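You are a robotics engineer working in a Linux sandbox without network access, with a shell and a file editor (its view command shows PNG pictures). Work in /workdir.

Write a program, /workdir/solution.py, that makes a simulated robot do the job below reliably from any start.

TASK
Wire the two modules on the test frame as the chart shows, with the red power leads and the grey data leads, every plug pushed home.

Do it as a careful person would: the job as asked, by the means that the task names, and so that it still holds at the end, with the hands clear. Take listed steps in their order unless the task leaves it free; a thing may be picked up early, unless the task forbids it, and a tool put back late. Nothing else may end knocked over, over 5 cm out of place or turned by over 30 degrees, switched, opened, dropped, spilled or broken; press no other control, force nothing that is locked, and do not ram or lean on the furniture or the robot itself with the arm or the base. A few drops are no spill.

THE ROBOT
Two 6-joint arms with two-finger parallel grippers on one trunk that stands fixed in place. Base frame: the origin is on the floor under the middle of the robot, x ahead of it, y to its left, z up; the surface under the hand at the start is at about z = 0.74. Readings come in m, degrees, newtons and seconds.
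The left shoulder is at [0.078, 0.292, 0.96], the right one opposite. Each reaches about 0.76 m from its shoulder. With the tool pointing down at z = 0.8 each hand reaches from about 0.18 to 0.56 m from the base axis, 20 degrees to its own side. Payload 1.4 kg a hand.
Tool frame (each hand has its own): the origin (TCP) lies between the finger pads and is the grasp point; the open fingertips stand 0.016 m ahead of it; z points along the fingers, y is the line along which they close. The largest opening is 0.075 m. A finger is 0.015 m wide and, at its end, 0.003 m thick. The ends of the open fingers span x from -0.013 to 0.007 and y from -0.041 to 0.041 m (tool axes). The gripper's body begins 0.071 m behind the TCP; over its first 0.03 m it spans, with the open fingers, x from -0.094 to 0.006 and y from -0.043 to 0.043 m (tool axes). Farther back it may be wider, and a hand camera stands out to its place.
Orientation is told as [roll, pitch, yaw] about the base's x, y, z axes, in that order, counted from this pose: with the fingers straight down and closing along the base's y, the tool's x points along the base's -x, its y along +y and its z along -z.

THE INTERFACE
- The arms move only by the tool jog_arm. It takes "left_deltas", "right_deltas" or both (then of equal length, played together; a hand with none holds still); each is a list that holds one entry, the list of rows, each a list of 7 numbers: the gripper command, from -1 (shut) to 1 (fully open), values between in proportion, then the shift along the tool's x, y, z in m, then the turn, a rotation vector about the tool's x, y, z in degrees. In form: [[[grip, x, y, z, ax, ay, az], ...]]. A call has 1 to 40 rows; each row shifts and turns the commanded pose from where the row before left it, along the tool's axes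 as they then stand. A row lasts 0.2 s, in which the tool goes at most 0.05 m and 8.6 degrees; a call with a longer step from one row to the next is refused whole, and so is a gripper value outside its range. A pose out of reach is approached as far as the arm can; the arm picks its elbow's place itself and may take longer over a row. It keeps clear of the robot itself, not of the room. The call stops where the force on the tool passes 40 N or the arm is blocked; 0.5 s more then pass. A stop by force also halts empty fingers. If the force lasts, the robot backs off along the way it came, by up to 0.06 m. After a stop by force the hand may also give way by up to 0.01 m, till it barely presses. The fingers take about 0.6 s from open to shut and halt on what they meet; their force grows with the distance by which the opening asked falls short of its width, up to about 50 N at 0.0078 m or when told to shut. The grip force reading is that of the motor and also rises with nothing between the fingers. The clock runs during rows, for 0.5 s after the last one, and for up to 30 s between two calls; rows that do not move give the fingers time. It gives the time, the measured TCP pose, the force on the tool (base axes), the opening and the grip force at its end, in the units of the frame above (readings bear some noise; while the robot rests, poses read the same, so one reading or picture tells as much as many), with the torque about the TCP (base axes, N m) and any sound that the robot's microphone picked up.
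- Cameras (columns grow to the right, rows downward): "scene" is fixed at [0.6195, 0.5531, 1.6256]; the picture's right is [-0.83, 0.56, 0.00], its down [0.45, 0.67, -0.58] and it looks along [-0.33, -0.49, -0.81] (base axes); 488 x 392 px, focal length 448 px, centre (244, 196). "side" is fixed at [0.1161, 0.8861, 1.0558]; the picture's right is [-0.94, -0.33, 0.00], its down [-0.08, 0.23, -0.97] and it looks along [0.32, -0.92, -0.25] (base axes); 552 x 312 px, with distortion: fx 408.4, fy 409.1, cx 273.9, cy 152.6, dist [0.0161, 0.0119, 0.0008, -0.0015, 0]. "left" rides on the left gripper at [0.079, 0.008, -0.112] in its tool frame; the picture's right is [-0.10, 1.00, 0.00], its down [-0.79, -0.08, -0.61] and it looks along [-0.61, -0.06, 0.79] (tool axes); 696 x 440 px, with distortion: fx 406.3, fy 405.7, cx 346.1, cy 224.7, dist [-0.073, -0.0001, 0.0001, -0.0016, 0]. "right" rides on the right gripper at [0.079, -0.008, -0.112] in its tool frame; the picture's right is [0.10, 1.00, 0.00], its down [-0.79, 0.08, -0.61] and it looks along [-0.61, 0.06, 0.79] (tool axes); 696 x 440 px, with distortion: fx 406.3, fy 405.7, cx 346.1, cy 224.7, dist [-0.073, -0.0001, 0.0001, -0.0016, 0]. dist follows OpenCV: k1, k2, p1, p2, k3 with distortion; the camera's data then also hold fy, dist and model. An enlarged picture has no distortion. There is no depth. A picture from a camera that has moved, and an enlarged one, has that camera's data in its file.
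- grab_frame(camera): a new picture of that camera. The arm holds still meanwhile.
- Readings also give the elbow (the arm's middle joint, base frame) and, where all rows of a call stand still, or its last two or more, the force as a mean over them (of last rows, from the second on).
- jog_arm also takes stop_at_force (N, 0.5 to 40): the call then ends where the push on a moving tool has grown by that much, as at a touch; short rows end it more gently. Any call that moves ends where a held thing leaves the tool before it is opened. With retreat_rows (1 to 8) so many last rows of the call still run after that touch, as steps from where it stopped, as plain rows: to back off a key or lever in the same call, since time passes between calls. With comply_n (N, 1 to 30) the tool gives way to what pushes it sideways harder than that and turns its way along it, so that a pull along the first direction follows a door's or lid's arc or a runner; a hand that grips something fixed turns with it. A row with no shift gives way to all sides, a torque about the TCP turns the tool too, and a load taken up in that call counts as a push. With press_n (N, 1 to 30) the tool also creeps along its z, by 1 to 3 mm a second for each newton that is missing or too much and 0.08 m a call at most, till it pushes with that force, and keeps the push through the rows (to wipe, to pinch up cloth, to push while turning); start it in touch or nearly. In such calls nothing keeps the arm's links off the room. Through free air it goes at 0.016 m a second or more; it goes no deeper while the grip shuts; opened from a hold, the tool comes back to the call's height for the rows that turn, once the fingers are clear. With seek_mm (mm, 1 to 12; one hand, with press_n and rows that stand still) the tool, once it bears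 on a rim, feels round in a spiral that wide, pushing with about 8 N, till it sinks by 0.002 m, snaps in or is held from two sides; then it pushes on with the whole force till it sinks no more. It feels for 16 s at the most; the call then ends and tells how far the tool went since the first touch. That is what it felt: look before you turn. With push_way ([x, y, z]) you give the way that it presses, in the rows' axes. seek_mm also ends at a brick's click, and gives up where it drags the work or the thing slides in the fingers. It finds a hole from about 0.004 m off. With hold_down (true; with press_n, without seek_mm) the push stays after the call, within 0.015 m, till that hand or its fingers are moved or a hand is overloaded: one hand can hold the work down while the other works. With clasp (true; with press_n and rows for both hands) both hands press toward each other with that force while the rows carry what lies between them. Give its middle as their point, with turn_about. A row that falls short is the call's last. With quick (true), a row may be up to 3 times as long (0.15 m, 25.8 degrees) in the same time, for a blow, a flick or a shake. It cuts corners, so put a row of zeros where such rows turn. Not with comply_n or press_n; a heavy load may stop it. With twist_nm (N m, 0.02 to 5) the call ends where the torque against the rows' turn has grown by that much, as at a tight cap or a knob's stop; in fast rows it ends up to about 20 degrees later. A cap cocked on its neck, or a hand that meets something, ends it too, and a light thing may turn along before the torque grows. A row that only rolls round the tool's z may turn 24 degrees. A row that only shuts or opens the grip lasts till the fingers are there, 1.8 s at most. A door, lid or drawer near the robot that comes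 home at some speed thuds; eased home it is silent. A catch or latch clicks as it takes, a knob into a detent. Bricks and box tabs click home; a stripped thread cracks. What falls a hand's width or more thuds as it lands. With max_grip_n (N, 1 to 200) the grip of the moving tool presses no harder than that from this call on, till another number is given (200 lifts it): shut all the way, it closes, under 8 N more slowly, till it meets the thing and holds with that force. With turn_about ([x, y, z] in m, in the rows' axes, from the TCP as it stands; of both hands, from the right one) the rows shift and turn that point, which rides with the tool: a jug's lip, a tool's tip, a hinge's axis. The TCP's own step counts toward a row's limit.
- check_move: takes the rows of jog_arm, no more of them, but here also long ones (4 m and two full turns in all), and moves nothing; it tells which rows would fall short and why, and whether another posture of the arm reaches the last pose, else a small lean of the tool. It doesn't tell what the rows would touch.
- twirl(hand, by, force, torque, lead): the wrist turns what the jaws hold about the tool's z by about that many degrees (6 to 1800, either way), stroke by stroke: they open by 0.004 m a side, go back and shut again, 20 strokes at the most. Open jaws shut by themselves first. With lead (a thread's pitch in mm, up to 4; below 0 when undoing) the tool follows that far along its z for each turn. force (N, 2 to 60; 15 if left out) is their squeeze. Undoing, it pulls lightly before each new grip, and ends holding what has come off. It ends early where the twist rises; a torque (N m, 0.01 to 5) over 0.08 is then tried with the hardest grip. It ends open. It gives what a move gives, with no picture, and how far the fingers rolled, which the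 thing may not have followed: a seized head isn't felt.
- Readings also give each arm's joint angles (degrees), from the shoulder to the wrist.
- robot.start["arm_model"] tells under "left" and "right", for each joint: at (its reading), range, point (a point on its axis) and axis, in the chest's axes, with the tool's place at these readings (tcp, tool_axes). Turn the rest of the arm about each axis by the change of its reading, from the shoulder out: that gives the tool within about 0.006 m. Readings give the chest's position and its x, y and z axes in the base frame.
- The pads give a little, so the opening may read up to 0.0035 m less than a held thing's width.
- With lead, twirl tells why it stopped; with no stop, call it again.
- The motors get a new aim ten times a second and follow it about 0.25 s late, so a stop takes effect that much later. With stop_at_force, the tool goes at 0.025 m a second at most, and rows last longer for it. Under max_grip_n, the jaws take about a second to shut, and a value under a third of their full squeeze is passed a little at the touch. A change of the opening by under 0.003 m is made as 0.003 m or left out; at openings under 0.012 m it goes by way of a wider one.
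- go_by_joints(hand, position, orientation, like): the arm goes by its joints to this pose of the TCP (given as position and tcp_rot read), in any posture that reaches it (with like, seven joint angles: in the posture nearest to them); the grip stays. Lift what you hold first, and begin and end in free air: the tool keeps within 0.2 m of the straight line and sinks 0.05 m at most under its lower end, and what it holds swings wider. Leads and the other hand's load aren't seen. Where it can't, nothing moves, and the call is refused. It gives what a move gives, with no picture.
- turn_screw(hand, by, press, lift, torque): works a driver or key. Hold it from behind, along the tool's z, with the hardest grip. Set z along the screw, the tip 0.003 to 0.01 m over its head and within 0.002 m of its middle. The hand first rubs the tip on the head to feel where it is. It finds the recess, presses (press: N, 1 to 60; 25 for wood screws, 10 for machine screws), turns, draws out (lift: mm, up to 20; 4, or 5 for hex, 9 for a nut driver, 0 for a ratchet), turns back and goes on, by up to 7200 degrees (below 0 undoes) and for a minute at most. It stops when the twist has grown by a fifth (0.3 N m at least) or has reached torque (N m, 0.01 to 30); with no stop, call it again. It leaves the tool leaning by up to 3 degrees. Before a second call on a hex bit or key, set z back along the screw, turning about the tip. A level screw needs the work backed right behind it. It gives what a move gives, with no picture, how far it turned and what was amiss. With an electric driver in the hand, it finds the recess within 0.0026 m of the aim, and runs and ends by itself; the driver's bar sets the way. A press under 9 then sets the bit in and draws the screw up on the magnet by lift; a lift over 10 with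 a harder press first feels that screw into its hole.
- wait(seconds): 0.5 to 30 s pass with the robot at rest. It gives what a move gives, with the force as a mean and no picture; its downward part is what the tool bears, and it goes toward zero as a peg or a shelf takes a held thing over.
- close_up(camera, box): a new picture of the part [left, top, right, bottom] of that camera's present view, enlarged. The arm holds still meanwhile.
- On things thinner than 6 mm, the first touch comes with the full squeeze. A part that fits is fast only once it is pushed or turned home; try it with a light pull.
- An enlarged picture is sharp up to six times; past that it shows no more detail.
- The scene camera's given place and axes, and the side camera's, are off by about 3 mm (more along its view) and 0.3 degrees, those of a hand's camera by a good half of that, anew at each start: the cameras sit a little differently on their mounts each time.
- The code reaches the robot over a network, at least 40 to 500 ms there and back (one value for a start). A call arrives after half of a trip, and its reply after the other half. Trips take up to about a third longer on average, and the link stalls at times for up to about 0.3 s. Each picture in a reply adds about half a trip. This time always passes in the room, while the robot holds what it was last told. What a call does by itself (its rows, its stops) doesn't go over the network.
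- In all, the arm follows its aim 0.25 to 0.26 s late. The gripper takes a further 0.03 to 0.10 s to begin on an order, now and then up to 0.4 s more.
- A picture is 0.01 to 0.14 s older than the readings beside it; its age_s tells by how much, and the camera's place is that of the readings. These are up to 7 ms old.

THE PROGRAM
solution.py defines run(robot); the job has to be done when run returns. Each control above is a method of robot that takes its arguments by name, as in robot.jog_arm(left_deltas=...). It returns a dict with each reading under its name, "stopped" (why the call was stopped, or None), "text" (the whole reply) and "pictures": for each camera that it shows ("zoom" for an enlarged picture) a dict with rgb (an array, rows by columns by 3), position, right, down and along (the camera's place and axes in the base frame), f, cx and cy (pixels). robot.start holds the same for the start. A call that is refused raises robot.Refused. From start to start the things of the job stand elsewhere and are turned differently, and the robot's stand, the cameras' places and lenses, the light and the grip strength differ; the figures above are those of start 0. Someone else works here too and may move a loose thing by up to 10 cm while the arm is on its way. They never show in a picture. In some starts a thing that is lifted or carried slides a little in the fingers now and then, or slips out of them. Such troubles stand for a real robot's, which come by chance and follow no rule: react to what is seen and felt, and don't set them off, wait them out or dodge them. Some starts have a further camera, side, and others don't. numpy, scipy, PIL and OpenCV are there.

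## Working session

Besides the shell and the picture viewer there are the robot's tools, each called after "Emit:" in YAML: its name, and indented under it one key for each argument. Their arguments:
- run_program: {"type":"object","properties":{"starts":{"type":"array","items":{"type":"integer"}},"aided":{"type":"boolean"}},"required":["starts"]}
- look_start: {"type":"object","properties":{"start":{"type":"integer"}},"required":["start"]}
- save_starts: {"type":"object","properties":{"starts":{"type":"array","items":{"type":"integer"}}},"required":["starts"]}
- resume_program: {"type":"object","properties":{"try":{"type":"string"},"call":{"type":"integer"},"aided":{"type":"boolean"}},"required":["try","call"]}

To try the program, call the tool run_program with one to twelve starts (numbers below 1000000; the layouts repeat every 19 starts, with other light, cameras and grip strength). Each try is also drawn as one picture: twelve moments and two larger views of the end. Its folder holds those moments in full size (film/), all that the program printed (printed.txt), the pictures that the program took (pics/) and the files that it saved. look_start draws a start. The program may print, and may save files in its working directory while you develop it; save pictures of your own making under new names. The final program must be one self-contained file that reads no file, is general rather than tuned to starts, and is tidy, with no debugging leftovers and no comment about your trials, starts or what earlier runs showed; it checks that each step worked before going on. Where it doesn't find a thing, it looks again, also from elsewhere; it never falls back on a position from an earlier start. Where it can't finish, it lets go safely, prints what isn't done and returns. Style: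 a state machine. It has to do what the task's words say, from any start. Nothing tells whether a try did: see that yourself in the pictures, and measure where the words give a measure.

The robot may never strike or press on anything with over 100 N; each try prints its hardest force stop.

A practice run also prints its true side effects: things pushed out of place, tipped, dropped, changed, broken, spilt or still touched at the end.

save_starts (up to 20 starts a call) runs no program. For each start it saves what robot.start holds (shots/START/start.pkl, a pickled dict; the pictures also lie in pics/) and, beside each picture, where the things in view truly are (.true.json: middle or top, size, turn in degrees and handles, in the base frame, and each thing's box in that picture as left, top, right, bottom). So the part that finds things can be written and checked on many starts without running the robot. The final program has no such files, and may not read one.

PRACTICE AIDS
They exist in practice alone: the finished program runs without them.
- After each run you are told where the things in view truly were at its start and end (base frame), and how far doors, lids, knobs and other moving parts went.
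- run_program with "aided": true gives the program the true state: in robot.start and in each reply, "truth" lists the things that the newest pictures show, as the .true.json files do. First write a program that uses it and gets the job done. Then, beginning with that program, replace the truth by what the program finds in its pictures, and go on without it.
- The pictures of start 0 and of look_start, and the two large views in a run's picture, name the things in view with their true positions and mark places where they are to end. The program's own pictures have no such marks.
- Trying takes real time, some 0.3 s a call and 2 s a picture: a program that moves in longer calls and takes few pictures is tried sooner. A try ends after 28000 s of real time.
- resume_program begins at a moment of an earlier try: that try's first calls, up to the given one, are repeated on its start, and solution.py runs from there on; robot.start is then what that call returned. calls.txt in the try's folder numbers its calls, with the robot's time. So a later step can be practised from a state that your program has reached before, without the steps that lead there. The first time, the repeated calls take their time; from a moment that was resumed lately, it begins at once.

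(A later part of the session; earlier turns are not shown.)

```bash
cd /workdir; wc -l src/*; cat src/10_base.py src/20_shapes.py src/30_view.py
```

```text
   88 src/10_base.py
  189 src/20_shapes.py
  181 src/30_view.py
  126 src/40_arm.py
   84 src/50_rig.py
   65 src/60_sight.py
  222 src/70_plugs.py
   65 src/80_find.py
  326 src/90_job.py
 1346 total
import functools
import itertools

import cv2
import numpy as np
from scipy.spatial.transform import Rotation

MM = 1e-3
DEG = np.pi / 180
X, Y, Z = np.eye(3)
TABLE_Z = 0.74
HANDS = ("left", "right")
SIDE = {"left": 1, "right": -1}


# ---------------------------------------------------------------- poses (4 x 4 matrices)

def skew(v):
    return np.array([[0, -v[2], v[1]], [v[2], 0, -v[0]], [-v[1], v[0], 0]])


def turn(vector):
    """Rotation matrix of a rotation vector."""
    angle = np.linalg.norm(vector)
    if angle < 1e-12:
        return np.eye(3)
    k = skew(vector / angle)
    return np.eye(3) + np.sin(angle) * k + (1 - np.cos(angle)) * k @ k


def pose(rotation=np.eye(3), place=(0, 0, 0)):
    result = np.eye(4)
    result[:3, :3], result[:3, 3] = rotation, place
    return result


def shift(x, y, z):
    return pose(place=(x, y, z))


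def inverse(t):
    return pose(t[:3, :3].T, -t[:3, :3].T @ t[:3, 3])


def apply(t, points):
    return np.asarray(points) @ t[:3, :3].T + t[:3, 3]


def from_step(step):
    """Pose of a step: a rotation vector, then a shift."""
    return pose(turn(step[:3]), step[3:])


def step_between(a, b):
    """The step from pose a to pose b, in a's axes."""
    t = inverse(a) @ b
    return np.r_[Rotation.from_matrix(t[:3, :3]).as_rotvec(), t[:3, 3]]


def gap(a, b):
    """Distance and angle between two poses."""
    step = step_between(a, b)
    return np.linalg.norm(step[3:]), np.linalg.norm(step[:3])


def adjoint(t):
    """Carries small steps from the axes of t to those that t is given in."""
    r = t[:3, :3]
    return np.block([[r, np.zeros((3, 3))], [skew(t[:3, 3]) @ r, r]])


def between(a, b, part):
    return a @ from_step(step_between(a, b) * part)


def spread(degrees, millimetres):
    """Covariance of a step with these standard deviations."""
    return np.diag(np.r_[np.ones(3) * degrees * DEG, np.ones(3) * millimetres * MM] ** 2)


def unit(vectors):
    return vectors / (np.linalg.norm(vectors, axis=-1, keepdims=True) + 1e-12)


def tool_axes(roll, pitch, yaw):
    return Rotation.from_euler("xyz", [roll, pitch, yaw], degrees=True).as_matrix() @ np.diag([-1.0, 1, -1])


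# ---------------------------------------------------------------- the things' shapes (mm)

# The test frame's axes: origin on the table under the middle of the near row of sockets,
# x towards the modules, y to the left.
BOXES = {  # x from, x to, y from, y to, top
    "supply": (-40, 22, -5, 155, 40),
    "sender": (-40, 22, -152.5, -37.5, 34),
    "blue": (60, 122, 7, 157, 36),
    "green": (60, 122, -157, -7, 36),
}
PLATE = (-57, 205, -168, 168, 6)
PANELS = (122, 198, -157, 157, 20)
SOCKETS = {  # kind, place
    "A": ("power", (0, 123, 40)),
    "B": ("power", (0, 75, 40)),
    "C": ("power", (0, 27, 40)),
    "X": ("data", (0, -69, 34)),
    "Y": ("data", (0, -121, 34)),
    "blue IN": ("data", (100, 130, 36)),
    "blue 5 V": ("power", (100, 82, 36)),
    "blue OUT": ("data", (100, 34, 36)),
    "green IN": ("data", (100, -34, 36)),
    "green 5 V": ("power", (100, -82, 36)),
    "green OUT": ("data", (100, -130, 36)),
}
# A plug's axes: origin in the middle of its body, y across its width, z along its nose.
BODY = {"power": np.array([6.5, 10, 12]), "data": np.array([6.5, 13, 12])}  # half sizes
NOSE = {"power": np.array([3.25, 7, 4]), "data": np.array([3.0, 10, 4])}
NOSE_MIDDLE = np.array([0, 0, 16])
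BODY_ROUNDING, NOSE_ROUNDING = 1.25, 0.35
BOOT_RADII, BOOT_LENGTH = (4.5, 3.0), 10


def edge_points(start, end, outward, contrast, weight, spacing):
    """Points along an edge. Columns: place (m), direction, outward normal, contrast, weight.

    The contrast is 1 where the outer side is brighter, -1 where it is darker, 0 if unknown.
    """
    start, end = np.array(start, float), np.array(end, float)
    count = max(2, round(np.linalg.norm(end - start) / spacing))
    places = start + np.outer((np.arange(count) + 0.5) / count, end - start)
    return np.c_[places * MM, np.tile([*unit(end - start), *outward, contrast, weight], (count, 1))]


def rectangle_points(x0, x1, y0, y1, z, contrast, weight, corner, spacing):
    sides = [((x0, y0 + corner), (x0, y1 - corner), -X), ((x1, y0 + corner), (x1, y1 - corner), X),
             ((x0 + corner, y0), (x1 - corner, y0), -Y), ((x0 + corner, y1), (x1 - corner, y1), Y)]
    return np.vstack([edge_points((*a, z), (*b, z), out, contrast, weight, spacing) for a, b, out in sides])


def frame_outline():
    parts = []
    for kind, (x, y, z) in SOCKETS.values():
        if kind == "power":
            parts.append(rectangle_points(x - 9.05, x + 9.05, y - 12.05, y + 12.05, z, -1, 1, 2, 4))
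            parts.append(rectangle_points(x - 3.7, x + 3.7, y - 7.6, y + 7.6, z, 1, 0.3, 1, 4))
        else:
            parts.append(rectangle_points(x - 9, x + 9, y - 15, y + 15, z, 1 if x == 0 else 0, 1, 2, 4))
            parts.append(rectangle_points(x - 3.2, x + 3.2, y - 10.3, y + 10.3, z, 1, 0.3, 1, 4))
    for x0, x1, y0, y1, z in BOXES.values():
        parts.append(rectangle_points(x0, x1 - 0.6, y0 + 0.3, y1 - 0.3, z, 0, 0.15, 4, 9))
    plate = rectangle_points(*PLATE, 1, 0.15, 4, 9)
    return np.vstack(parts + [plate[plate[:, 0] < 0.1]])


FRAME_OUTLINE = frame_outline()


def finger_outline(opening):
    """Edges of both finger tips as the hand's camera sees them, in the tool's axes."""
    corners = [((-16.8, 0.4, 5.2), (-7.7, 0.4, 15.1), -Y), ((-4.9, 0.3, 16.3), (2.1, 0.3, 16.5), -Y),
               ((5.4, 0.5, 15.0), (5.8, 2.5, 15.3), Z), ((5.0, 3.7, 12.7), (4.1, 8.5, -10.5), Y),
               ((4.8, 9.7, -14.8), (5.4, 14.2, -27.2), Y)]
    parts = []
    for side in (-1, 1):
        for a, b, outward in corners:
            ends = [(np.array(p) + (0, opening / 2 / MM, 0)) * (1, side, 1) for p in (a, b)]
            parts.append(edge_points(*ends, outward * (1, side, 1), 0, 1, 1.5))
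    return np.vstack(parts)


def hidden_by_box(eye, points, low, high):
    """For each point, whether the box lies between it and the eye."""
    sight = points - eye
    sight[np.abs(sight) < 1e-9] = 1e-9
    a, b = (low - eye) / sight, (high - eye) / sight
    enters, leaves = np.minimum(a, b).max(-1), np.maximum(a, b).min(-1)
    return (enters < leaves) & (enters < 1)


def box_edges(middle, half, rounding, spacing):
    """Points on a rounded box's twelve edges, with their directions and their two faces' normals."""
    rows, inner = [], half - rounding
    for axis, u, v in itertools.product(range(3), (-1, 1), (-1, 1)):
        along, first, second = np.eye(3)[axis], u * np.eye(3)[axis - 1], v * np.eye(3)[axis - 2]
        count = max(2, round(2 * inner[axis] / spacing))
        for s in ((np.arange(count) + 0.5) / count * 2 - 1) * (inner[axis] - 0.4):
            rows.append([middle + s * along + (first + second) * inner, along, first, second])
    return np.array(rows)


def box_outline(edges, rounding, eye):
    """The edges of a rounded box that face the eye: place, direction, normal, and whether on its rim."""
    places, along, first, second = edges.transpose(1, 0, 2)
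    facing = [((eye - places) * face).sum(1) for face in (first, second)]
    rim = facing[0] * facing[1] <= 0
    normal = unit(np.cross(places - eye, along))
    normal *= np.sign((normal * (first + second)).sum(1) + 1e-9)[:, None]
    places = places + rounding * np.where(rim[:, None], normal, unit(first + second))
    crease = np.minimum(*facing) > 0.2 * np.linalg.norm(eye)
    return np.c_[places, along, normal, rim][rim | crease]


def boot_outline(eye):
    """The sides of the cable's boot and the far half of its foot, as box_outline gives them."""
    toward = unit(eye * (1, 1, 0))
    side, rows = np.cross(Z, toward), []
    for sign, part in itertools.product((-1, 1), np.linspace(0.1, 0.9, 7)):
        radius = BOOT_RADII[0] + part * (BOOT_RADII[1] - BOOT_RADII[0])
        rows.append([*(sign * radius * side - Z * (12 + part * BOOT_LENGTH)), *Z, *(sign * side), 1])
    if eye[2] < -0.25 * np.linalg.norm(eye):
        for angle in np.linspace(-1.1, 1.1, 7):
            outward = np.cos(angle) * toward + np.sin(angle) * side
            rows.append([*(BOOT_RADII[0] * outward - Z * 12), *np.cross(Z, outward), *outward, 1])
    return np.array(rows)


def box_corners(x0, x1, y0, y1, z0, z1):
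    return np.array(list(itertools.product((x0, x1), (y0, y1), (z0, z1))), float) * MM


class Shape:
    """A plug's shape. Edgewise, it is turned a quarter round its nose, so that y lies across its thickness."""

    def __init__(self, kind, edgewise):
        order = [1, 0, 2] if edgewise else [0, 1, 2]
        self.kind, self.edgewise = kind, edgewise
        self.body, self.nose = BODY[kind][order], NOSE[kind][order]
        self.width = 2 * self.body[1] * MM
        self.hinge = self.body * (1, 0, -1) * MM  # the corner about which it turns in a light grip
        self.body_edges = box_edges(np.zeros(3), self.body, BODY_ROUNDING, 1.3)
        self.nose_edges = box_edges(NOSE_MIDDLE, self.nose, NOSE_ROUNDING, 1.3)
        signs = box_corners(-1, 1, -1, 1, -1, 1)
        self.hulls = [signs * self.body, signs * self.nose + NOSE_MIDDLE * MM, box_corners(-4, 4, -4, 4, -22, -12)]
        self.corners = np.vstack(self.hulls[:2])

    def outline(self, eye):
        """The plug's edges as seen from a point given in its own axes."""
        eye, body, nose = eye / MM, self.body, self.nose
        shell = box_outline(self.body_edges, BODY_ROUNDING, eye)
        shell = shell[~hidden_by_box(eye, shell[:, :3], np.array([-4, -4, -24]), np.array([4, 4, -12.5]))]
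        shell = shell[~hidden_by_box(eye, shell[:, :3], NOSE_MIDDLE - nose, NOSE_MIDDLE + nose)]
        tip = box_outline(self.nose_edges, NOSE_ROUNDING, eye)
        rest = np.vstack([tip[tip[:, 2] > 13], boot_outline(eye)])
        points = np.vstack([shell, rest[~hidden_by_box(eye, rest[:, :3], 0.3 - body, body - 0.3)]])
        return np.c_[points[:, :3] * MM, points[:, 3:9], np.zeros(len(points)), 0.25 + 0.75 * points[:, 9]]


SHAPES = {(kind, edgewise): Shape(kind, edgewise) for kind in BODY for edgewise in (False, True)}

# The hand, in the tool's axes. A finger is given by levels: z, x from, x to, thickness.
FINGER = np.array([(16, -6, 5, 3.2), (5, -16.8, 5.2, 5.7), (-10, -26, 5.5, 9), (-28, -45, 6, 15), (-53, -93, 7, 38),
                   (-72, -94, 7, 42)])
PALM, CAMERA, WRIST = (-94, 8, -85, 85, -95, -68), (52, 106, -30, 30, -140, -92), (-82, -4, -40, 40, -240, -95)


def finger_level(level, opening, side):
    z, back, front, thickness = level * MM
    return np.array([(x, side * (opening / 2 + out), z) for x in (back, front) for out in (0, thickness)])


def gripper_hulls(opening):
    """Convex parts of the fingers and the palm."""
    return [box_corners(*PALM)] + [np.vstack([finger_level(level, opening, side) for level in pair])
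                                   for side in (-1, 1) for pair in zip(FINGER, FINGER[1:])]


@functools.lru_cache
def hand_points(opening):
    """Points all over the hand, close enough together to stand for it."""
    points = []
    for z, side in itertools.product(np.arange(16, -72, -2.0), (-1, 1)):
        level = np.array([np.interp(-z, -FINGER[:, 0], column) for column in FINGER.T])
        a, b, c, d = finger_level(level, opening, side)
        points += [np.linspace(a, b, 4), np.linspace(b, d, 9), c[None]]
    for x0, x1, y0, y1, z0, z1 in (PALM, CAMERA, WRIST):
        grid = itertools.product(np.linspace(x0, x1, 7), np.linspace(y0, y1, 9), np.linspace(z0, z1, 4))
        points.append(np.array(list(grid)) * MM)
    return np.vstack(points)
# ---------------------------------------------------------------- pictures and edge fitting

def given_camera_pose(picture):
    u, _, vt = np.linalg.svd(np.array([picture["right"], picture["down"], picture["along"]], float).T)
    return pose(u @ vt, picture["position"])


def sample(image, pixels):
    """Interpolates an image at an array of pixel places."""
    grid = (pixels - 0.5).astype(np.float32).reshape(len(pixels), -1, 2)
    values = cv2.remap(image, grid[..., 0], grid[..., 1], cv2.INTER_LINEAR, borderMode=cv2.BORDER_REPLICATE)
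    return values.reshape(pixels.shape[:-1] + image.shape[2:])


class View:
    """A picture with its lens and the best known pose of its camera."""

    def __init__(self, picture, camera_pose=None):
        self.rgb = np.asarray(picture["rgb"], np.float32)
        self.height, self.width = self.rgb.shape[:2]
        self.pose = given_camera_pose(picture) if camera_pose is None else camera_pose
        self.focal = np.array([picture["f"], picture.get("fy", picture["f"])], float)
        self.centre = np.array([picture["cx"], picture["cy"]], float)
        self.distortion = np.array(picture.get("dist", np.zeros(5)), float)
        self.blocked = np.zeros((self.height, self.width), np.float32)

    @property
    def eye(self):
        return self.pose[:3, 3]

    def depth(self, points):
        return (np.asarray(points) - self.eye) @ self.pose[:3, 2]

    def project(self, points):
        local = (np.asarray(points) - self.eye) @ self.pose[:3, :3]
        flat = local[..., :2] / np.maximum(local[..., 2:], 1e-3)
        if self.distortion.any():
            k1, k2, p1, p2, k3 = self.distortion
            x, y = flat[..., 0], flat[..., 1]
            r = np.minimum(x * x + y * y, 2.0)
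            gain = 1 + r * (k1 + r * (k2 + r * k3))
            flat = np.stack([x * gain + 2 * p1 * x * y + p2 * (r + 2 * x * x),
                             y * gain + 2 * p2 * x * y + p1 * (r + 2 * y * y)], -1)
        return flat * self.focal + self.centre

    def rays(self, pixels):
        lens = np.array([[self.focal[0], 0, self.centre[0]], [0, self.focal[1], self.centre[1]], [0, 0, 1]])
        flat = cv2.undistortPoints(np.array(pixels, float).reshape(-1, 1, 2), lens, self.distortion)[:, 0]
        return unit(np.c_[flat, np.ones(len(flat))] @ self.pose[:3, :3].T)

    def shows(self, points, margin=2):
        """Which points lie in the picture and clear of what is known to block it."""
        pixels = self.project(points)
        inside = (pixels > margin).all(-1) & (pixels < (self.width - margin, self.height - margin)).all(-1)
        return inside & (self.depth(points) > 0.03) & (sample(self.blocked, pixels) < 0.5)

    def block(self, points, margin=0):
        """Marks the convex hull of these points as not to be looked at."""
        hull = cv2.convexHull(np.clip(self.project(points), -9000, 9000).astype(np.int32))
        cv2.fillConvexPoly(self.blocked, hull, 1.0)
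        if margin:
            cv2.polylines(self.blocked, [hull], True, 1.0, int(2 * margin))

    def box_round(self, points):
        """A part of the picture, of the picture's shape, that holds these points."""
        pixels, size = self.project(points), np.array([self.width, self.height])
        half = size / 2 * np.clip((np.ptp(pixels, axis=0) / size).max(), 1 / 6, 1)
        middle = np.clip((pixels.min(0) + pixels.max(0)) / 2, half, size - half)
        return [round(float(value)) for value in (*(middle - half), *(middle + half))]

    def from_above(self, low, high, z, step):
        """The picture laid on a level rectangle (rows along x), which cells it shows, and their places."""
        x, y = np.meshgrid(*(np.arange(a, b, step) for a, b in zip(low, high)), indexing="ij")
        places = np.dstack([x, y, np.full_like(x, z)])
        return sample(self.rgb, self.project(places)), self.shows(places), places

    def outline_in_picture(self, outline, where):
        """The outline's shown points, their pixels, and their normals and tangents (per mm) there."""
        outline = outline[self.shows(apply(where, outline[:, :3]))]
        pixels = self.project(apply(where, outline[:, :3]))
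        tangents = self.project(apply(where, outline[:, :3] + outline[:, 3:6] * MM)) - pixels
        outward = self.project(apply(where, outline[:, :3] + outline[:, 6:9] * MM)) - pixels
        normals = unit(tangents[:, ::-1] * (-1, 1))
        return outline, pixels, normals * np.sign((normals * outward).sum(1))[:, None], tangents

    def find_edges(self, pixels, normals, tangents, contrast, reach):
        """Offset along each normal to the likeliest edge within reach, and whether there is one."""
        offsets = np.arange(-reach - 1.5, reach + 1.51, 0.5)
        sideways = np.linspace(-0.8, 0.8, 7)
        grid = (pixels[:, None, None] + offsets[:, None, None] * normals[:, None, None]
                + sideways[:, None] * tangents[:, None, None])
        profile = sample(self.rgb, grid).mean(2)
        profile = (profile[:, :-2] + profile[:, 1:-1] + profile[:, 2:]) / 3
        slope, offsets = profile[:, 4:] - profile[:, :-4], offsets[3:-3]
        strength = np.linalg.norm(slope, axis=2) * (contrast[:, None] * slope.sum(2) >= 0)
        peak = (strength[:, 1:-1] >= strength[:, :-2]) & (strength[:, 1:-1] > strength[:, 2:])
        score = peak * np.sqrt(strength[:, 1:-1]) * np.exp(-(offsets[1:-1] / reach) ** 2)
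        rows, best = np.arange(len(pixels)), score.argmax(1) + 1
        before, top, after = (strength[rows, best + k] for k in (-1, 0, 1))
        fine = 0.25 * (before - after) / np.minimum(before - 2 * top + after, -1e-6)
        found = (score.max(1) > 0) & (top > 2.5 + 0.03 * profile[rows, best + 2].mean(1))
        return offsets[best] + np.clip(fine, -0.5, 0.5), found


class Fit:
    """The pose at which an outline lies best on a view's edges, given a start and its covariance.

    outline(eye) gives the edge points for an eye in the thing's axes. information and pull
    describe what the picture alone says about a step from that pose; support is the share
    of the shown edge that was found, and amount its weight.
    """

    def __init__(self, view, outline, start, covariance, reaches, expected=None, noise=1.0):
        expected = start if expected is None else expected
        prior = np.linalg.inv(covariance)
        self.pose, self.information, self.pull = start, np.zeros((6, 6)), np.zeros(6)
        self.support = self.amount = 0.0
        for reach in reaches:
            points = outline(apply(inverse(self.pose), view.eye))
            if view.shows(apply(self.pose, points[:, :3])).sum() < 8:
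                self.support = self.amount = 0.0
                return
            points, pixels, normals, tangents = view.outline_in_picture(points, self.pose)
            offsets, found = view.find_edges(pixels, normals, tangents, points[:, 9], reach)
            targets = pixels + offsets[:, None] * normals
            places, width = points[:, :3], max(0.7, reach / 3)
            for _ in range(3):
                pixels = view.project(apply(self.pose, places))
                errors = ((targets - pixels) * normals).sum(1)
                slopes = np.stack([((view.project(apply(self.pose, places + 1e-5 * axis)) - pixels)
                                    * normals).sum(1) / 1e-5 for axis in np.eye(3)], 1)
                jacobian = np.c_[np.cross(places, slopes), slopes]
                weights = found * points[:, 10] / (1 + (errors / width) ** 2) ** 2 / noise ** 2
                self.information = jacobian.T @ (jacobian * weights[:, None])
                self.pull = jacobian.T @ (weights * errors)
                step = np.linalg.solve(self.information + prior,
                                       self.pull + prior @ step_between(self.pose, expected))
                self.pose = self.pose @ from_step(step)
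                self.pull = self.pull - self.information @ step
            self.points, self.agrees = points, found & (np.abs(errors) < 1.3 * width)
            self.amount = (self.agrees * points[:, 10]).sum()
            self.support = self.amount / points[:, 10].sum()
        self.covariance = np.linalg.inv(self.information + prior)


def edge_maps(view, blur, margin):
    """For each of twelve directions, how much of a clean edge across it each pixel shows (0 to 1)."""
    level = cv2.GaussianBlur(np.log(view.rgb + 12), (0, 0), blur)
    grey = level.mean(2, keepdims=True)
    level = np.dstack([grey, (level - grey) * 1.5])
    gx, gy = (cv2.Sobel(level, -1, *order) * blur / 3.2 for order in ((1, 0), (0, 1)))
    xx, yy, xy = (gx * gx).sum(2), (gy * gy).sum(2), (gx * gy).sum(2)
    size = np.sqrt(xx + yy) + 1e-6
    weight = np.minimum(size / 0.25, 1) ** 0.7 * (1 - view.blocked) / size ** 2
    maps = [np.maximum(weight * ((xx - yy) * np.cos(angle) + 2 * xy * np.sin(angle) - 0.3 * size ** 2) / 0.7, 0)
            for angle in np.arange(12) * np.pi / 6]
    return np.pad(np.array(maps, np.float32), ((0, 0), (margin, margin), (margin, margin)))


def best_slide(view, outline, candidates, reach, blur, count=1):
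    """Slides the outline, at each candidate pose, over the picture; gives the best (score, pose) pairs."""
    margin, stride = int(reach) + 2, max(1, int(blur * 1.2))
    maps = edge_maps(view, blur, margin)
    line = np.arange(-(int(reach) // stride), int(reach) // stride + 1) * stride
    slides = np.stack(np.meshgrid(line, line), -1).reshape(-1, 2)
    jumps, results = slides @ (1, maps.shape[2]), []
    for where in candidates:
        points = outline(apply(inverse(where), view.eye))
        points = points[points[:, 10] > 0.2]
        if view.shows(apply(where, points[:, :3])).sum() < 8:
            continue
        points, pixels, normals, _ = view.outline_in_picture(points, where)
        thin = slice(None, None, 1 + len(points) // 200)
        weights, pixels, normals = points[thin, 10].astype(np.float32), pixels[thin], normals[thin]
        layers = np.round(np.arctan2(normals[:, 1], normals[:, 0]) * 12 / np.pi).astype(int) % 12
        at = np.ravel_multi_index((layers, *(pixels.astype(int) + margin).T[::-1]), maps.shape)
        scores = maps.ravel()[at + jumps[:, None]] @ weights / (weights.sum() + 10)
        best = scores.argmax()
        swing = turn(np.cross(*view.rays([pixels.mean(0), pixels.mean(0) + slides[best]])))
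        results.append((scores[best], pose(swing, view.eye - swing @ view.eye) @ where))
    return sorted(results, key=lambda result: -result[0])[:count]
```

```bash
cd /workdir; cat src/40_arm.py src/50_rig.py
```

```text
# ---------------------------------------------------------------- the arms

class Arm:
    """An arm's kinematics, and the errors of its readings as learnt from pictures of the test frame.

    The errors are: joint offsets (6), sag of the joints under the hand's weight (6), a step
    of the arm's base (6) and a step of the hand (6).
    """

    JOINTS = [0, 1, 3, 4, 5, 6]
    ERROR_SPREAD = np.r_[np.array([2, 2, 2, 4, 3, 3]) * DEG, np.array([0.01, 3, 3, 12, 3, 3]) * DEG,
                         np.full(3, 0.7 * DEG), np.full(3, 12 * MM), np.full(3, 0.25 * DEG), np.full(3, 4 * MM)]
    UNEXPLAINED = spread(0.12, 0.35)

    def __init__(self, hand, start):
        model = start["arm_model"][hand]
        chest = pose(np.array(start["chest axes"], float).T, start["chest position"])
        self.hand, self.grip = hand, 1.0
        self.rest = np.array(model["at"])[self.JOINTS] * DEG
        self.limits = np.array(model["range"])[self.JOINTS] * DEG
        self.pivots = apply(chest, np.array(model["point"])[self.JOINTS])
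        self.axes = unit(np.array(model["axis"], float)[self.JOINTS]) @ chest[:3, :3].T
        self.update(start)
        self.rest_pose = self.command = self.reading
        self.lens = start["pictures"][hand]
        self.given_mount = inverse(self.reading) @ given_camera_pose(self.lens)
        self.mount = self.given_mount
        self.errors, self.covariance = np.zeros(24), np.diag(self.ERROR_SPREAD ** 2)
        self.sightings = []

    def update(self, reply):
        name = self.hand
        self.reading = pose(tool_axes(*reply[name + "_tcp_rot"]), reply[name + "_position"])
        self.joints = np.array(reply[name + "_joint angles"])[self.JOINTS] * DEG
        self.opening = reply[name + "_opening"]
        self.force = np.array(reply[name + "_ft_force"])

    def chain(self, joints):
        """The tool's pose as it would read at these joint angles, and the joints' pivots and axes."""
        rotation, offset, pivots, axes = np.eye(3), np.zeros(3), [], []
        for pivot, axis, angle in zip(self.pivots, self.axes, joints - self.rest):
            pivots.append(rotation @ pivot + offset)
            axes.append(rotation @ axis)
            swing = turn(axes[-1] * angle)
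            rotation, offset = swing @ rotation, swing @ (offset - pivots[-1]) + pivots[-1]
        return pose(rotation, offset) @ self.rest_pose, np.array(pivots), np.array(axes)

    def camera_at(self, joints, reading):
        """The camera's true pose at a reading, and how a step of it (base axes) depends on the errors."""
        plain, pivots, axes = self.chain(joints)
        weights = [(apply(plain, (-0.045, 0, -0.11)), 1.0, 6), (pivots[3], 0.7, 3), (pivots[2], 0.8, 2)]
        torques = sum(mass * (np.cross(at - pivots, -Z) * axes).sum(1) * (np.arange(6) < carriers)
                      for at, mass, carriers in weights)
        torques[1:3] -= (0.6, 0.35)
        bent, pivots, axes = self.chain(joints + self.errors[:6] + self.errors[6:12] * torques)
        hand = from_step(self.errors[12:18]) @ bent @ inverse(plain) @ reading @ from_step(self.errors[18:])
        by_joint = np.c_[axes, np.cross(pivots, axes)].T
        return hand @ self.given_mount, np.hstack([by_joint, by_joint * torques, np.eye(6), adjoint(hand)])

    def tool_at(self, joints, reading):
        return self.camera_at(joints, reading)[0] @ inverse(self.mount)

    @property
    def tool(self):
        return self.tool_at(self.joints, self.reading)

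    @property
    def camera(self):
        return self.camera_at(self.joints, self.reading)[0]

    def doubt(self, thing):
        """Covariance of a fixed thing's pose, in its own axes, as this arm's camera would see it."""
        camera, jacobian = self.camera_at(self.joints, self.reading)
        jacobian, own = adjoint(inverse(thing)) @ jacobian, adjoint(inverse(thing) @ camera)
        return jacobian @ self.covariance @ jacobian.T + 4 * own @ self.UNEXPLAINED @ own.T

    def learn(self, view, fit, frame):
        """Refits the errors with one more sighting of the test frame."""
        seen = inverse(view.pose) @ fit.pose
        own = adjoint(inverse(seen))
        soften = np.linalg.inv(np.eye(6) + fit.information @ own @ self.UNEXPLAINED @ own.T)
        self.sightings.append((self.joints, self.reading, seen, soften @ fit.information, soften @ fit.pull))
        for _ in range(3 if len(self.sightings) < 6 else 1):
            information, pull = np.diag(self.ERROR_SPREAD ** -2), -self.errors / self.ERROR_SPREAD ** 2
            for joints, reading, seen, weight, offset in self.sightings:
                camera, jacobian = self.camera_at(joints, reading)
                jacobian = adjoint(inverse(frame)) @ jacobian
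                information += jacobian.T @ weight @ jacobian
                pull += jacobian.T @ (weight @ step_between(camera @ seen, frame) - offset)
            self.covariance = np.linalg.inv(information)
            self.errors = self.errors + self.covariance @ pull

    def solve(self, reading, joints):
        """Joint angles for a reading, and their least margin to a limit (negative: out of reach)."""
        for _ in range(30):
            now, pivots, axes = self.chain(joints)
            step = step_between(now, reading)
            error = np.r_[0.2 * now[:3, :3] @ step[:3], now[:3, :3] @ step[3:]]
            if np.linalg.norm(error) < 2e-4:
                return joints, np.minimum(joints - self.limits[:, 0], self.limits[:, 1] - joints).min()
            jacobian = np.c_[0.2 * axes, np.cross(axes, now[:3, 3] - pivots)].T
            change = np.linalg.solve(jacobian.T @ jacobian + 2e-5 * np.eye(6), jacobian.T @ error)
            joints = joints + change * min(1, 0.4 / np.abs(change).max())
        return joints, -1.0

    def aim(self, tool, joints=None):
        """The reading, joint angles and joint margin at which the tool truly has this pose."""
        joints, reading = self.rest if joints is None else joints, tool
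        for _ in range(3):
            reading = reading @ inverse(self.tool_at(joints, reading)) @ tool
            joints, margin = self.solve(reading, joints)
        return reading, joints, margin

    def eased(self, reading, joints):
        """The reading, its joint angles and margin, leaning outward where the arm or the wrist needs it."""
        for _ in range(10):
            found, margin = self.solve(reading, joints)
            stretched = margin == -1 or found[2] < 8 * DEG
            excess = 4 * DEG if stretched else found[3] - (self.limits[3, 1] - 1.5 * DEG)
            if excess < 0:
                break
            axis = unit(np.cross(reading[:3, 3] - self.pivots[0], Z))
            reading = pose(turn(axis * (excess + 0.3 * DEG)) @ reading[:3, :3], reading[:3, 3])
        return reading, found, margin


# ---------------------------------------------------------------- moving and looking

STILL = np.zeros(6)
PLATFORM = box_corners(-300, 152, -450, 450, 775, 852)


class Rig:
    """The robot's controls, in terms of true poses."""

    def __init__(self, robot):
        self.robot = robot
        self.arms = {hand: Arm(hand, robot.start) for hand in HANDS}
        self.heard = ""

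    def other(self, arm):
        return self.arms[HANDS[arm.hand == "left"]]

    def jog(self, arm, steps, **options):
        """Plays the steps, in as many calls as it takes; gives why they were stopped, or None."""
        for first in range(0, len(steps), 40):
            rows = [[arm.grip, *map(float, step[3:]), *map(float, step[:3] / DEG)] for step in steps[first:first + 40]]
            reply = self.robot.jog_arm(**{arm.hand + "_deltas": [rows]}, **options)
            self.heard += str(reply.get("heard") or "")
            for each in self.arms.values():
                each.update(reply)
            arm.command = functools.reduce(np.matmul, map(from_step, steps[first:first + 40]), arm.command)
            if reply["stopped"]:
                arm.command = arm.reading
                return reply["stopped"]
        return None

    def follow(self, arm, readings, stride, swing, **options):
        """Goes from the first of these readings through the others, by at most stride (m) and swing a row."""
        steps = []
        for here, there in zip(readings, readings[1:]):
            distance, angle = gap(here, there)
            count = int(max(1, np.ceil(distance / stride), np.ceil(angle / swing)))
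            stations = [between(here, there, k / count) for k in range(count + 1)]
            steps += [step_between(a, b) for a, b in zip(stations, stations[1:])]
        return self.jog(arm, steps, **options)

    def move(self, arm, *tools, stride=0.01, swing=5 * DEG, **options):
        """Takes the tool through these poses on straight lines."""
        readings, joints = [arm.reading], arm.joints
        for tool in tools:
            reading, joints, _ = arm.eased(arm.aim(tool, joints)[0], joints)
            readings.append(reading)
        return self.follow(arm, readings, stride, swing, **options)

    def sweep(self, arm, *tools, stride=0.03, **options):
        """Takes the tool through these poses, turning the joints evenly in between."""
        readings, joints = [arm.reading], arm.joints
        for tool in tools:
            reading, goal, margin = arm.eased(arm.aim(tool)[0], arm.rest)
            if margin < 0:
                return "out of reach"
            distance, angle = gap(readings[-1], reading)
            count = int(max(1, np.ceil(1.15 * distance / stride), np.ceil(np.abs(goal - joints).max() / (7 * DEG)),
                            np.ceil(angle / (7 * DEG))))
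            readings += [arm.chain(joints + (goal - joints) * k / count)[0] for k in range(1, count + 1)]
            joints = goal
        return self.follow(arm, readings, 0.048, 8.4 * DEG, **options)

    def set_opening(self, arm, opening, **options):
        arm.grip = float(np.clip(opening / 0.0375 - 1, -1, 1))
        return self.jog(arm, [STILL] * 3, **options)

    def picture(self, camera, box=None):
        if box is None:
            return self.robot.grab_frame(camera=camera)["pictures"][camera]
        return self.robot.close_up(camera=camera, box=box)["pictures"]["zoom"]

    def look(self, arm, points=None, blocking=True):
        """A view from this arm's camera, enlarged to the given points."""
        box = None if points is None else View(arm.lens, arm.camera).box_round(points)
        picture = self.picture(arm.hand, box)
        arm.reading = given_camera_pose(picture) @ inverse(arm.given_mount)
        view = View(picture, arm.camera)
        if blocking:
            for hull in gripper_hulls(arm.opening):
                view.block(apply(arm.tool, hull), 3)
        return view
```

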